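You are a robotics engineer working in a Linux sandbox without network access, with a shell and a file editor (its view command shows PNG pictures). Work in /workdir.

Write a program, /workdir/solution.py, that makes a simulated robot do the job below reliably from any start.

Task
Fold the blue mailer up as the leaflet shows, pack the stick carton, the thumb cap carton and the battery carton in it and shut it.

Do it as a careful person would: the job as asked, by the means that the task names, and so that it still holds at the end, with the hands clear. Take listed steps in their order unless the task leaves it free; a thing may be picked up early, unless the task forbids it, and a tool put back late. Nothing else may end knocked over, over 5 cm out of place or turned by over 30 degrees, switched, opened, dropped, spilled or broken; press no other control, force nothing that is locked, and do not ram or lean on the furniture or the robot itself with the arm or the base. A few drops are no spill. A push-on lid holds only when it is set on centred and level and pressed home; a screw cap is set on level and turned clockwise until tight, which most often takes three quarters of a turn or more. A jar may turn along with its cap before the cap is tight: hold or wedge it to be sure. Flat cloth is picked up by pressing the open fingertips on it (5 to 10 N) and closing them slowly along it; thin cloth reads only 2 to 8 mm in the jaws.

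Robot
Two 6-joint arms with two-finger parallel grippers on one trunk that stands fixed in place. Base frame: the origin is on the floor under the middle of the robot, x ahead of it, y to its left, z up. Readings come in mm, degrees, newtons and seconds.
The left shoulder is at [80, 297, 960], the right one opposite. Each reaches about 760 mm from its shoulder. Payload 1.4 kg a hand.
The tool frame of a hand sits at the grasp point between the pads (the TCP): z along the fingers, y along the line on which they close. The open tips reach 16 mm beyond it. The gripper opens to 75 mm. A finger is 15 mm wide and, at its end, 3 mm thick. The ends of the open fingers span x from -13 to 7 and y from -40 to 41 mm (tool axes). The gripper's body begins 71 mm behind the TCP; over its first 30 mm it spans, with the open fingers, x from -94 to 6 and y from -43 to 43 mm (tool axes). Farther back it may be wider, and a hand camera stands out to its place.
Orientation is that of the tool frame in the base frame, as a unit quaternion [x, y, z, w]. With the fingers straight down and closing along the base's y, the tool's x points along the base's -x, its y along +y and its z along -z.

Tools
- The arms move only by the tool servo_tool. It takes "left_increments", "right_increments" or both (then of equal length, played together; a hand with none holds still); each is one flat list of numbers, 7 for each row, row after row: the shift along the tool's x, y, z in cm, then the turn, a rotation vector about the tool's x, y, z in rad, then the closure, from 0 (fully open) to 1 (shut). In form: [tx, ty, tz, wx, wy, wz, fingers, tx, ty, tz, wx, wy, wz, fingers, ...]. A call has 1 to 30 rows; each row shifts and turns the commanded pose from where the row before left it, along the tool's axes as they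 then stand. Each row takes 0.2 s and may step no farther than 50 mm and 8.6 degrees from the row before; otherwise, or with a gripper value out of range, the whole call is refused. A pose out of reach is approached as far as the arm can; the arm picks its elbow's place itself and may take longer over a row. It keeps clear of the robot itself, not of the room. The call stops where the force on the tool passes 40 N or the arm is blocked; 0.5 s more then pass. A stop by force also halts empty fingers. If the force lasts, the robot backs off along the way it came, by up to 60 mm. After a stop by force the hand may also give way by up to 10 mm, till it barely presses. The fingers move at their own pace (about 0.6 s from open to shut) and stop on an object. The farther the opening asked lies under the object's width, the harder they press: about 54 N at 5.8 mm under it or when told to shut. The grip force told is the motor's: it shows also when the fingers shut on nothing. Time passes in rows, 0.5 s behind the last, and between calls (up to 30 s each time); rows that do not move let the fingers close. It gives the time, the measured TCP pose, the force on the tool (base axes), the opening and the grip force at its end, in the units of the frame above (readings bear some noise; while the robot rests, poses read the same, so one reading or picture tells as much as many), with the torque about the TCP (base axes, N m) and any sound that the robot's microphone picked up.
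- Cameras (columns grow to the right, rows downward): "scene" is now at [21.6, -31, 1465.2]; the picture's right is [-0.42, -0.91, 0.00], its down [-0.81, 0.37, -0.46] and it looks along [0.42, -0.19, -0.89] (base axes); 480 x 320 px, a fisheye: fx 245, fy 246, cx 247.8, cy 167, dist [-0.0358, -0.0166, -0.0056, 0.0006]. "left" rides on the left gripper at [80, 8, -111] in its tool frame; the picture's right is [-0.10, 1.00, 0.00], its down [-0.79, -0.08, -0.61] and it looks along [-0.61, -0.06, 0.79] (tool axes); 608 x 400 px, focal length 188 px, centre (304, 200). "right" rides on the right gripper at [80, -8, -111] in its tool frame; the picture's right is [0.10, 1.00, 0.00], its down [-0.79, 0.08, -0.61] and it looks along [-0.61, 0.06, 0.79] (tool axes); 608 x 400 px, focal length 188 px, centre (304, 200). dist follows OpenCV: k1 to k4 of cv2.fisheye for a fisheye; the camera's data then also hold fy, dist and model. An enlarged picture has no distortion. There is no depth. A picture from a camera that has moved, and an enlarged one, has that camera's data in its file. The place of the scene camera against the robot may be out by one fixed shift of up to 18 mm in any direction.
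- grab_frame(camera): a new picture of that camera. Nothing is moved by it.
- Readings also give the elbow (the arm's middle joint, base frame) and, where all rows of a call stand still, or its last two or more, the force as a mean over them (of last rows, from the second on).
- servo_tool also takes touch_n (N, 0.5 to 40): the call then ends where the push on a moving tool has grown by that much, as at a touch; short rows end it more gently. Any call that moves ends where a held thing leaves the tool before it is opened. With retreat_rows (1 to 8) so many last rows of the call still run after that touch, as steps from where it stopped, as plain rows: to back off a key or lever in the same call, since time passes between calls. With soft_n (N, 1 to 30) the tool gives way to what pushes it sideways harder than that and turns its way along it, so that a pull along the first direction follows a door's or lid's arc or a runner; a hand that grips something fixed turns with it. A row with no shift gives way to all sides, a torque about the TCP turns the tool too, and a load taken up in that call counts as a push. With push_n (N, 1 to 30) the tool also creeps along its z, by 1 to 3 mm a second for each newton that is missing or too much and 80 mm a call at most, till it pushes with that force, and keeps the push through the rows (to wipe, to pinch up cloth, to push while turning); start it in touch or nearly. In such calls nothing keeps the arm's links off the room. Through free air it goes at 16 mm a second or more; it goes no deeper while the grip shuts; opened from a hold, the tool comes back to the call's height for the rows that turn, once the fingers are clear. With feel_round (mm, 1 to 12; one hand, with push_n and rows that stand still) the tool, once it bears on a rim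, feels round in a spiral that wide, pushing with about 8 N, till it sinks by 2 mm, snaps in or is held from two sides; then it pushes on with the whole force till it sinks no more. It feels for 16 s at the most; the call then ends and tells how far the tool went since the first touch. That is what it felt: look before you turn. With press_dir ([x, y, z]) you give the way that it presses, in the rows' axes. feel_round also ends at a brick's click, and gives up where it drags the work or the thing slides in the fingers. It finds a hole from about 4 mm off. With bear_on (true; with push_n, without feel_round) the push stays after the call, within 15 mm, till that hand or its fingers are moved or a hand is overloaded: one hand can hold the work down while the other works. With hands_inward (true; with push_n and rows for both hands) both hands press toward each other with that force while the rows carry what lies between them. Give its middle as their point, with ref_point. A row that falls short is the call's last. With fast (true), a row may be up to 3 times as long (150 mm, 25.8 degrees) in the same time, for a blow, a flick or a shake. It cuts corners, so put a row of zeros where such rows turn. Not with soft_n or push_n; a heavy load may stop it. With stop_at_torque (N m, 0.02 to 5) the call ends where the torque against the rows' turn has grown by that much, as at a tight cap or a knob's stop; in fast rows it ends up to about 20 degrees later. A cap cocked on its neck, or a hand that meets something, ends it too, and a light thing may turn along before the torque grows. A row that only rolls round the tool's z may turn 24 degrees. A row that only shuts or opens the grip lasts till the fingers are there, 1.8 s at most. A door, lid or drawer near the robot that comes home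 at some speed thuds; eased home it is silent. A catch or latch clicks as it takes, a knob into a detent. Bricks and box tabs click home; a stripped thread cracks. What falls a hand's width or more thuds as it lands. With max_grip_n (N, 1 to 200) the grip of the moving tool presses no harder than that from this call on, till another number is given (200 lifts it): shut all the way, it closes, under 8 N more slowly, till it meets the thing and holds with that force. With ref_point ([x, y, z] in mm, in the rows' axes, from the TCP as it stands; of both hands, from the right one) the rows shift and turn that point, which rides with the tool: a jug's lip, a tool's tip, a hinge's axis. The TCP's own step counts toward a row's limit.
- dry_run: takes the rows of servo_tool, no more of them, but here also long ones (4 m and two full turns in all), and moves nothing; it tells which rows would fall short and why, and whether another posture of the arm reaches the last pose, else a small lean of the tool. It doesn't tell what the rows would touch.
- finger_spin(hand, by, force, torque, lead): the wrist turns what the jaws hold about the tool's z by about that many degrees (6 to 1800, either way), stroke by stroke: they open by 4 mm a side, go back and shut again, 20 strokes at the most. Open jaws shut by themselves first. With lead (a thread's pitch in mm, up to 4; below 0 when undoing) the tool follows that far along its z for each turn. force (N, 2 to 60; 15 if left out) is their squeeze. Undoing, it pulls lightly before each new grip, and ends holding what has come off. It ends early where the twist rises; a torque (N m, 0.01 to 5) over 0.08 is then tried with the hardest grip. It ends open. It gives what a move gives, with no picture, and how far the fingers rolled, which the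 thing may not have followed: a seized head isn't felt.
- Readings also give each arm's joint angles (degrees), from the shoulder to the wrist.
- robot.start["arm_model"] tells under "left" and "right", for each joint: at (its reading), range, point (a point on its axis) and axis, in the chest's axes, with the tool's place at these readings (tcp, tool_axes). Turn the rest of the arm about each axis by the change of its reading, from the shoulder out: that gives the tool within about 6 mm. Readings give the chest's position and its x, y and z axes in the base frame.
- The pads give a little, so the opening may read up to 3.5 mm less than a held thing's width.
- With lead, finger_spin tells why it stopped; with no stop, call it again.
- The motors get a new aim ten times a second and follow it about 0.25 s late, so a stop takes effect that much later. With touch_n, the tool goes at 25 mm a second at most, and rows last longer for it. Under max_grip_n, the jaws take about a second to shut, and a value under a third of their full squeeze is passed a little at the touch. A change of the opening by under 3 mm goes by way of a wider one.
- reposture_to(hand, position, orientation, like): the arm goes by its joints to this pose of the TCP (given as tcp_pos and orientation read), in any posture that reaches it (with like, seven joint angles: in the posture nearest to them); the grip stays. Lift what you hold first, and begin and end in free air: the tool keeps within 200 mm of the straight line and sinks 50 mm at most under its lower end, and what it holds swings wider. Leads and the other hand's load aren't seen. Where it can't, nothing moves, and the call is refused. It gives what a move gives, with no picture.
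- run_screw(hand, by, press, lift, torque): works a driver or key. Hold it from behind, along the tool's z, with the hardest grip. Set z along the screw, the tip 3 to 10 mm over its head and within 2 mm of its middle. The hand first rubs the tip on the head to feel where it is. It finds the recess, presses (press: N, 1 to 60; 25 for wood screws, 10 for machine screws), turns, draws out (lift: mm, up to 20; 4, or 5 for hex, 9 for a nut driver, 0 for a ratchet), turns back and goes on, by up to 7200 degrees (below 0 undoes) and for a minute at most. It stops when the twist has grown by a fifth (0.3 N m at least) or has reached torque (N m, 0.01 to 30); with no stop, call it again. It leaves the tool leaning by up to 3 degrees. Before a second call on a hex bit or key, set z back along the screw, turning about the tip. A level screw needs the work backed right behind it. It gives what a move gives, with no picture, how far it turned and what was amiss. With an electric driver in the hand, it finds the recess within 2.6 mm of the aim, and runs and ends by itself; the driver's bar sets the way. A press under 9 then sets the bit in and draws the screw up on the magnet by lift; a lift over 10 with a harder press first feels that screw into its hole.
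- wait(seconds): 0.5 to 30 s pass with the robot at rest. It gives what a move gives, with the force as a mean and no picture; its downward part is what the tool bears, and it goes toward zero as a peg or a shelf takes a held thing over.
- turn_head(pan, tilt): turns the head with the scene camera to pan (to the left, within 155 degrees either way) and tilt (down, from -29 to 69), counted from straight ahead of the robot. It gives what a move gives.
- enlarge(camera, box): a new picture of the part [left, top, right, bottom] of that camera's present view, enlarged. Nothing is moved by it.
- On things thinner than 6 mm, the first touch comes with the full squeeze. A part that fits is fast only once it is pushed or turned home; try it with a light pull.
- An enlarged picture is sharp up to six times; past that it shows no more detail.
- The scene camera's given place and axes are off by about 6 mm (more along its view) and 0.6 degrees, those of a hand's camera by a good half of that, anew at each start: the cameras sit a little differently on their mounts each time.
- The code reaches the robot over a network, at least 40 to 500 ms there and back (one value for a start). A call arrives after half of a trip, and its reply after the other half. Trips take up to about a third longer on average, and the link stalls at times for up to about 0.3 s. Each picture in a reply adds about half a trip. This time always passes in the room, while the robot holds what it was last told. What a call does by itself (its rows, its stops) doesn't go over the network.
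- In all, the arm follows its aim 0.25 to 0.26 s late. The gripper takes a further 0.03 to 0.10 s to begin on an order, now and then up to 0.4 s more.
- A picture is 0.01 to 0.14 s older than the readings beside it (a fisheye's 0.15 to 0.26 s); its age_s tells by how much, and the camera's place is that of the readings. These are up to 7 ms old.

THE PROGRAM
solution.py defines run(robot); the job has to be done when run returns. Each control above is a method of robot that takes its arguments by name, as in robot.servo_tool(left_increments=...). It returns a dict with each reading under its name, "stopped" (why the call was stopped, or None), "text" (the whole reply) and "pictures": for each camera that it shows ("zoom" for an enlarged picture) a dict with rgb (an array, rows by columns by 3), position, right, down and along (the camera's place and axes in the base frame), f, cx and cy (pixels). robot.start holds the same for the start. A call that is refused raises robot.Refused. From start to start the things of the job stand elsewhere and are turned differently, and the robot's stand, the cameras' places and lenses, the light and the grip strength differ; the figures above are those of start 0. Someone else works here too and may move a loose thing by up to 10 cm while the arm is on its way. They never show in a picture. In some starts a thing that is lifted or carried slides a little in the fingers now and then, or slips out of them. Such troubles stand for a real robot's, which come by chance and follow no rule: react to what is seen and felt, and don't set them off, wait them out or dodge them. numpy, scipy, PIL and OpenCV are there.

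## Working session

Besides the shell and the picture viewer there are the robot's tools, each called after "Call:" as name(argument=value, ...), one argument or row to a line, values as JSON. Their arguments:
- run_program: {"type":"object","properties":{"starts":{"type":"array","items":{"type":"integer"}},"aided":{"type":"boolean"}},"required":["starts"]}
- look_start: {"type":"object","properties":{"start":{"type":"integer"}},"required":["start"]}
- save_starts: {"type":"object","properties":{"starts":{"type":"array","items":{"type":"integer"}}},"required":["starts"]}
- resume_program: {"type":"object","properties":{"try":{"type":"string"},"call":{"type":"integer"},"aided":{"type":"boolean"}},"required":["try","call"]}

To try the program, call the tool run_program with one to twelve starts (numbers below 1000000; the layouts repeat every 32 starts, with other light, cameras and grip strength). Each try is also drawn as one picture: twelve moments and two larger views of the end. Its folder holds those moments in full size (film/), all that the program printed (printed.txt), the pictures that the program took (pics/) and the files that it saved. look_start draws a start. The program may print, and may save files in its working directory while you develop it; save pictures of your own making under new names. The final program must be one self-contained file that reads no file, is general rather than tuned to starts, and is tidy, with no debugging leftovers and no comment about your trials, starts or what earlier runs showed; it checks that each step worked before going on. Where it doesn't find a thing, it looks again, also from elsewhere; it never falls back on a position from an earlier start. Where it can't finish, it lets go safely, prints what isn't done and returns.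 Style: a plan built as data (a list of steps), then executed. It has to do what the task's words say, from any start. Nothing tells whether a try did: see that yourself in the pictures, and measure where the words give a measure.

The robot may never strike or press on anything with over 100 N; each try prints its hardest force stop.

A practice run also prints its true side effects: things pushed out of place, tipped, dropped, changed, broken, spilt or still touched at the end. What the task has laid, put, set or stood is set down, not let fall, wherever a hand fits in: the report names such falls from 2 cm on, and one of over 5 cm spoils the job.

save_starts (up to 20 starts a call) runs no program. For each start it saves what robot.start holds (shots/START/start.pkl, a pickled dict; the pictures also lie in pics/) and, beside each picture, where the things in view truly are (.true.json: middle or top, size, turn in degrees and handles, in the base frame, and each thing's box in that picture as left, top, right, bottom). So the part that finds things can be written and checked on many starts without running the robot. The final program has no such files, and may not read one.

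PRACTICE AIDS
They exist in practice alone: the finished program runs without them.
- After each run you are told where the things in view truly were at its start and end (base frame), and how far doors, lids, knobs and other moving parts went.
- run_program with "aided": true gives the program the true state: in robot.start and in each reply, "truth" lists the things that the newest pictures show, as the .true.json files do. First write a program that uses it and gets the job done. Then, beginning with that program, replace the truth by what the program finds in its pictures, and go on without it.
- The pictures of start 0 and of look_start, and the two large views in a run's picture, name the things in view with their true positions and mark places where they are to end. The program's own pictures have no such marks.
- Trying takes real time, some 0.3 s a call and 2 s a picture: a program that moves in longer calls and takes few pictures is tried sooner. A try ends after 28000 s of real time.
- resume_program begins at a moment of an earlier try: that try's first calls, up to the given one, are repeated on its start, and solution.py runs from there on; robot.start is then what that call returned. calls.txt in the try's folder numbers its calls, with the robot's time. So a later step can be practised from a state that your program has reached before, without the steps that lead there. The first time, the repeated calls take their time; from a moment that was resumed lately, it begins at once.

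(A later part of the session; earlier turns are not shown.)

```bash
cd /workdir && ls dev && cat mk.sh && wc -l dev/*.py
```

```text
an1.py
an2.py
an3.py
an4.py
an5.py
an6.py
base.py
dbg.py
e1.py
e2.py
e3.py
e4.py
e5.py
e6.py
fake.py
lay.py
lay2.py
off.py
p0_geom.py
p1_arm.py
p2_vision.py
p3_calib.py
p4_job.py
scan.py
st.py
vis0.py
x1.py
x10.py
x11.py
x12.py
x13.py
x14.py
x15.py
x16.py
x2.py
x3.py
x4.py
x5.py
x6.py
x7.py
x8.py
x9.py
xlib.py
#!/bin/bash
# mk.sh experiment.py [run_dir state_name]
cd /workdir; cat dev/p[0-9]* dev/dbg.py dev/xlib.py $1 > solution.py
if [ -n "$2" ]; then python3 - "$2" "$3" <<'P'
import sys,base64,pickle,glob
d=sorted(glob.glob(f'runs/{sys.argv[1]}*'))[-1]
b=open(f'{d}/st_{sys.argv[2]}.pkl','rb').read()
open('solution.py','a').write(f"\nSTATE={base64.b64encode(b)!r}\n"); print('resume',d,'call',pickle.loads(b)['n'])
P
fi
python3 -m py_compile solution.py
    21 dev/an1.py
    29 dev/an2.py
    22 dev/an3.py
     9 dev/an4.py
    23 dev/an5.py
    22 dev/an6.py
   117 dev/base.py
    51 dev/dbg.py
    22 dev/e1.py
    15 dev/e2.py
    24 dev/e3.py
    22 dev/e4.py
    28 dev/e5.py
    19 dev/e6.py
    62 dev/fake.py
    24 dev/lay.py
    18 dev/lay2.py
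     6 dev/off.py
   150 dev/p0_geom.py
   190 dev/p1_arm.py
    95 dev/p2_vision.py
    64 dev/p3_calib.py
    28 dev/p4_job.py
    12 dev/scan.py
     4 dev/st.py
    47 dev/vis0.py
    35 dev/x1.py
    25 dev/x10.py
    29 dev/x11.py
   126 dev/x12.py
    34 dev/x13.py
    11 dev/x14.py
    48 dev/x15.py
    53 dev/x16.py
    46 dev/x2.py
    18 dev/x3.py
    15 dev/x4.py
    16 dev/x5.py
    20 dev/x6.py
    18 dev/x7.py
    28 dev/x8.py
    21 dev/x9.py
   267 dev/xlib.py
  1934 total
```

```bash
cd /workdir && cat dev/p0_geom.py dev/p1_arm.py dev/p4_job.py
```

```text
import cv2
import numpy as np
from scipy.optimize import least_squares
from scipy.spatial.transform import Rotation

HANDS = {"left": 1, "right": -1}
X, Y, Z = np.eye(3)


class Failed(Exception):
    """A step that could not be done."""


# ---------------------------------------------------------------- geometry

def vec(*values):
    return np.hstack(values).astype(float)


def unit(v):
    v = np.asarray(v, float)
    return v / np.linalg.norm(v)


def turn(rotvec):
    """Rotation matrix of a rotation vector in degrees."""
    return cv2.Rodrigues(np.radians(np.asarray(rotvec, float)))[0]


def turn_of(R):
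    """Rotation vector, in degrees, of a rotation matrix."""
    return np.degrees(Rotation.from_matrix(R).as_rotvec())


def cos(deg):
    return np.cos(np.radians(deg))


def sin(deg):
    return np.sin(np.radians(deg))


def heading(v):
    return np.degrees(np.arctan2(v[1], v[0]))


def wrap(deg, period=360):
    return (deg + period / 2) % period - period / 2


def lean(azimuth, tilt):
    """The downward direction, leant by tilt so that it points toward azimuth."""
    return vec(sin(tilt) * cos(azimuth), sin(tilt) * sin(azimuth), -cos(tilt))


def tool_axes(z, x):
    """Tool axes with the fingers along z and the camera's side toward x."""
    z = unit(z)
    y = unit(np.cross(z, x))
    return np.column_stack([np.cross(y, z), y, z])


class Frame:
    """A rigid placement: origin p and axes R."""

    def __init__(self, p=(0, 0, 0), R=np.eye(3)):
        self.p, self.R = np.array(p, float), np.array(R, float)

    def __call__(self, points):
        return np.asarray(points, float) @ self.R.T + self.p

    def __matmul__(self, other):
        return Frame(self(other.p), self.R @ other.R)

    def inverse(self):
        return Frame(-self.R.T @ self.p, self.R.T)

    def toward(self, other, share):
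        return Frame(self.p + share * (other.p - self.p), self.R @ turn(share * turn_of(self.R.T @ other.R)))


def level_frame(x, y, z, yaw):
    return Frame((x, y, z), turn(Z * yaw))


# -------------------------------------------------------------- kinematics

WRIST_TO_TCP = vec(44, 0, 166.3)
TIP = vec(0, 0, 16)
OPENING = 75.0


def shoulder(hand):
    return vec(60, 300 * HANDS[hand], 960)


def chain(hand, q):
    """Tool frame, joint points and joint axes at the angles q."""
    s = HANDS[hand]
    links = (((0, 0, 0), -s * Z, 0), ((20, 0, 0), Y, 0), ((0, 0, 264), Y, 0),
             ((-60, 0, 245), Y, 0), ((0, 0, 74), -s * X, 90), ((0, 0, 0), -s * Z, 0))
    p, R, points, axes = shoulder(hand), np.eye(3), [], []
    for angle, (link, axis, zero) in zip(q, links):
        p = p + R @ link
        points.append(p)
        axes.append(R @ axis)
        R = R @ turn(axis * (angle - zero))
    return Frame(p + R @ WRIST_TO_TCP, R), np.array(points), np.array(axes)


def solve_joints(hand, tool):
    """Joint angles for a tool frame, and how far (degrees) they stay from their limits."""
    s = HANDS[hand]
    wrist = tool(-WRIST_TO_TCP) - shoulder(hand)
    yaw = heading(wrist)
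    M = turn(-Z * yaw) @ tool.R
    pitch = wrap(np.degrees(np.arctan2(M[0, 2], M[2, 2])) - 120) + 120
    side = -np.degrees(np.arcsin(np.clip(M[1, 2], -1, 1)))
    roll = np.degrees(np.arctan2(M[1, 0], M[1, 1]))
    r, z = np.hypot(*wrist[:2]) - 20 - 74 * sin(pitch), wrist[2] - 74 * cos(pitch)
    upper, fore, span = 264.0, 252.24, np.hypot(r, z)
    bend = np.arccos(np.clip((span ** 2 - upper ** 2 - fore ** 2) / (2 * upper * fore), -1, 1))
    lift = np.degrees(np.arctan2(r, z) - np.arctan2(fore * np.sin(bend), upper + fore * np.cos(bend)))
    elbow = np.degrees(bend) + 13.76
    q = vec(-s * yaw, lift, elbow, pitch - lift - elbow, 90 - s * side, -s * roll)
    margin = min(88 - abs(q[3]), 88 - abs(side), 118 - abs(roll), 175 - elbow, (upper + fore - span) / 2)
    return q, margin


HAND_POINTS = np.array([(0, 0, 10), (88, 0, -124), (-70, 0, -85), (-44, 0, -130), (-20, 45, -65), (-20, -45, -65),
                        -WRIST_TO_TCP])
HAND_RADII = vec(0, 3, 24, 15, 0, 0, 15)


def chest_clearance(tool):
    """How far (mm) the hand stays from the robot's chest."""
    points = tool(HAND_POINTS)
    return (np.hypot(np.maximum(points[:, 0] - 135, 0), np.maximum(points[:, 2] - 875, 0)) - 42 - HAND_RADII).min()


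def joint_torques(points, axes, at, force):
    return np.cross(axes, at - points) @ force / 1000


def gravity_torques(tool, points, axes):
    masses = ((1.5, points[1:3].mean(0), 2), (1.0, points[2:4].mean(0), 3), (0.45, points[3], 3),
              (0.4, points[4], 4), (0.7, tool((-40, 0, -95)), 6))
    return sum(joint_torques(points, axes, at, -9.81 * kg * Z) * (np.arange(6) < n) for kg, at, n in masses)


# -------------------------------------------------------------------- arms

STIFFNESS = np.radians([80, 80, 80, 15, 10, 10])
TRAIL = vec(0.22, 0.75, 0.45, 0.33, 0.45, 0.38)
SAG = vec(0, 0.1, 0.1, 0.45, 0.15, 0)


class Aim:
    """A waypoint: a tool frame, the opening and the force that the fingertips are to give."""

    def __init__(self, tool, opening=0.0, force=(0, 0, 0), touch=TIP, step=None):
        self.tool, self.opening, self.force = tool, float(opening), np.array(force, float)
        self.touch, self.step = np.array(touch, float), step

    def slowly(self, step=4):
        return Aim(self.tool, self.opening, self.force, self.touch, step)

    def toward(self, other, share):
        return Aim(self.tool.toward(other.tool, share), self.opening + share * (other.opening - self.opening),
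                   self.force + share * (other.force - self.force), self.touch + share * (other.touch - self.touch))

    def shifted(self, shift, force=(0, 0, 0)):
        return Aim(Frame(self.tool.p + shift, self.tool.R), self.opening, force, self.touch)

    def opened(self, opening):
        return Aim(self.tool, opening, self.force, self.touch)


class Arm:
    """One arm: what it reads, what it was told, and how both differ from where it truly is."""

    def __init__(self, hand, reply):
        self.hand = hand
        self.errors = np.zeros(18)
        self.read(reply)
        self.settle()

    def read(self, reply):
        self.reading = Frame(reply[self.hand + "_tcp_pos"],
                             Rotation.from_quat(reply[self.hand + "_orientation"]).as_matrix())
        self.opening = reply[self.hand + "_grip_width"]
        self.force = vec(reply[self.hand + "_wrist_force"])

    def settle(self):
        """Take the measured pose as the commanded one, as the robot does after a stop."""
        self.command = self.reading
        self.aim = Aim(self.tool, getattr(self, "aim", self).opening)
        self.joints = solve_joints(self.hand, self.reading)[0]
        self.slack = np.zeros(6)

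    def base_error(self, errors):
        pivot = shoulder(self.hand)
        return Frame(pivot + errors[:3], turn(errors[3:6])) @ Frame(-pivot)

    def true_tool(self, reading, errors):
        q = solve_joints(self.hand, reading)[0]
        q = q + errors[6:12] + SAG * gravity_torques(*chain(self.hand, q))
        return self.base_error(errors) @ chain(self.hand, q)[0]

    def mount_error(self, errors):
        return Frame(errors[12:15], turn(errors[15:18]))

    @property
    def tool(self):
        return self.true_tool(self.reading, self.errors)

    def joints_for(self, tool):
        q, margin = solve_joints(self.hand, self.base_error(self.errors).inverse() @ tool)
        return q - self.errors[6:12] - SAG * gravity_torques(*chain(self.hand, q)), margin

    def margin(self, aims):
        room = []
        for aim in aims:
            q, margin = self.joints_for(aim.tool)
            tool = chain(self.hand, q)[0]
            room.append(min(solve_joints(self.hand, tool)[1], chest_clearance(tool)) if margin > 0 else margin)
        return min(room)

    def path(self, aims, usual):
        """The waypoints filled in so that no step is longer than step mm or 6 degrees."""
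        filled, last = [], self.aim
        for aim in aims:
            step = aim.step or usual
            length = max(np.linalg.norm(aim.tool.p - last.tool.p) / step,
                         np.linalg.norm(turn_of(last.tool.R.T @ aim.tool.R)) / min(6, step / 3),
                         np.linalg.norm(aim.force - last.force) / 5)
            count = max(1, int(np.ceil(length - 1e-6)))
            filled += [last.toward(aim, (i + 1) / count) for i in range(count)]
            last = aim
        return filled

    def rows_to(self, aim):
        """Servo rows to one waypoint, leading the joints by their friction and by the wanted force."""
        q = self.joints_for(aim.tool)[0]
        tool, points, axes = chain(self.hand, q)
        self.slack = np.clip(self.slack + 2 * (q - self.joints), -TRAIL, TRAIL)
        lead = joint_torques(points, axes, tool(aim.touch), aim.force) / STIFFNESS
        goal = chain(self.hand, q + self.slack + lead)[0]
        size = max(np.linalg.norm(goal.p - self.command.p) / 48,
                   np.linalg.norm(turn_of(self.command.R.T @ goal.R)) / 8.4)
        count, start, rows = max(1, int(np.ceil(size))), self.command, []
        for i in range(count):
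            following = start.toward(goal, (i + 1) / count)
            step = self.command.inverse() @ following
            rows.append([*step.p / 10, *np.radians(turn_of(step.R)), np.clip(1 - aim.opening / OPENING, 0, 1)])
            self.command = following
        self.aim, self.joints = aim, q
        return rows


class Body:
    """The robot with both arms."""

    def __init__(self, robot):
        self.robot = robot
        self.arms = {hand: Arm(hand, robot.start) for hand in HANDS}
        self.head_error = Frame()
        self.reply = robot.start

    def note(self, reply):
        self.reply = reply
        for arm in self.arms.values():
            arm.read(reply)

    def move(self, step=30, grip=None, **ways):
        """Play lists of waypoints, one list for each hand named; False if the robot stopped early."""
        paths = {hand: self.arms[hand].path(aims, step) for hand, aims in ways.items()}
        rows = {hand: [] for hand in paths}
        for i in range(max(map(len, paths.values()))):
            for hand, path in paths.items():
                rows[hand] += self.arms[hand].rows_to(path[min(i, len(path) - 1)])
            longest = max(map(len, rows.values()))
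            for played in rows.values():
                played += [[0] * 6 + played[-1][6:]] * (longest - len(played))
        for first in range(0, longest, 30):
            self.note(self.robot.servo_tool(**({'max_grip_n': grip} if grip else {}), **{
                hand + "_increments": [float(v) for row in played[first:first + 30] for v in row]
                for hand, played in rows.items()}))
            if self.reply["stopped"] or "out of reach" in self.reply["text"]:
                self.halted()
                return False
        return True

    def halted(self):
        print("STOPPED", self.reply["stopped"] or [l for l in self.reply["text"].splitlines() if "reach" in l])
        for arm in self.arms.values():
            arm.settle()

    def swing(self, hand, aim):
        """Waypoints to an aim along a straight line of the joints."""
        arm = self.arms[hand]
        start, end = (solve_joints(hand, a.tool)[0] for a in (arm.aim, aim))
        count = int(np.abs(end - start).max() / 5) + 1
        return [Aim(chain(hand, start + (end - start) * (i + 1) / count)[0], aim.opening) for i in range(count)]

    def reposture(self, hand, tool):
        arm = self.arms[hand]
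        self.note(self.robot.reposture_to(hand=hand, position=tool.p.tolist(),
                                          orientation=Rotation.from_matrix(tool.R).as_quat().tolist()))
        arm.settle()
        arm.command = tool

    def picture(self, camera):
        data = self.robot.grab_frame(camera=camera)["pictures"][camera]
        return View(data, self.camera_error(camera))

    def camera_error(self, camera):
        if camera == "scene":
            return self.head_error
        arm = self.arms[camera]
        return arm.tool @ arm.mount_error(arm.errors) @ arm.reading.inverse()

    def face(self, point):
        """Turn the head toward a point and take a picture."""
        way = point - self.robot.start["pictures"]["scene"]["position"][2] * Z
        tilt = np.degrees(np.arctan2(-way[2], np.hypot(*way[:2])))
        self.note(self.robot.turn_head(pan=float(heading(way)), tilt=float(min(tilt, 68))))
        self.wide = self.picture("scene")
        return self.wide

    def close_up(self, point, radius):
        """An enlarged picture from the head of what lies within radius of a point."""
        middle = self.wide.project(point)
        half = self.wide.f * radius / np.linalg.norm(point - self.wide.frame.p)
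        height, width = self.wide.rgb.shape[:2]
        box = np.clip(vec(middle - half, middle + half), 0, (width, height) * 2)
        data = self.robot.enlarge(camera="scene", box=[int(v) for v in box])["pictures"]["zoom"]
        return View(data, self.head_error)


# --------------------------------------------------------------------- job

MIRROR = np.diag([-1.0, 1, 1])


class Job:
    """What is known of the mailer, and the moves that are made on it (in the mailer's own axes)."""

    def __init__(self, robot):
        self.body = Body(robot)
        self.box = None

    def aim(self, point, R, opening=0, force=(0, 0, 0), touch=TIP, side=1):
        """The waypoint that puts the tool's point touch at a point of the mailer; side -1 mirrors it."""
        if side < 0:
            point, force = MIRROR @ vec(point), MIRROR @ vec(force)
            R, touch = MIRROR @ R * (1, -1, 1), vec(touch) * (1, -1, 1)
        return Aim(self.box @ Frame(point, R) @ Frame(-vec(touch)), opening, self.box.R @ vec(force), touch)

    def move(self, step=30, **ways):
        return self.body.move(step=step, **ways)


def lower_pad(R, opening=OPENING):
    """The tip of the pad that hangs lower, in the tool's axes."""
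    return vec(0, -np.sign(R[2, 1]) * opening / 2, 16)
```

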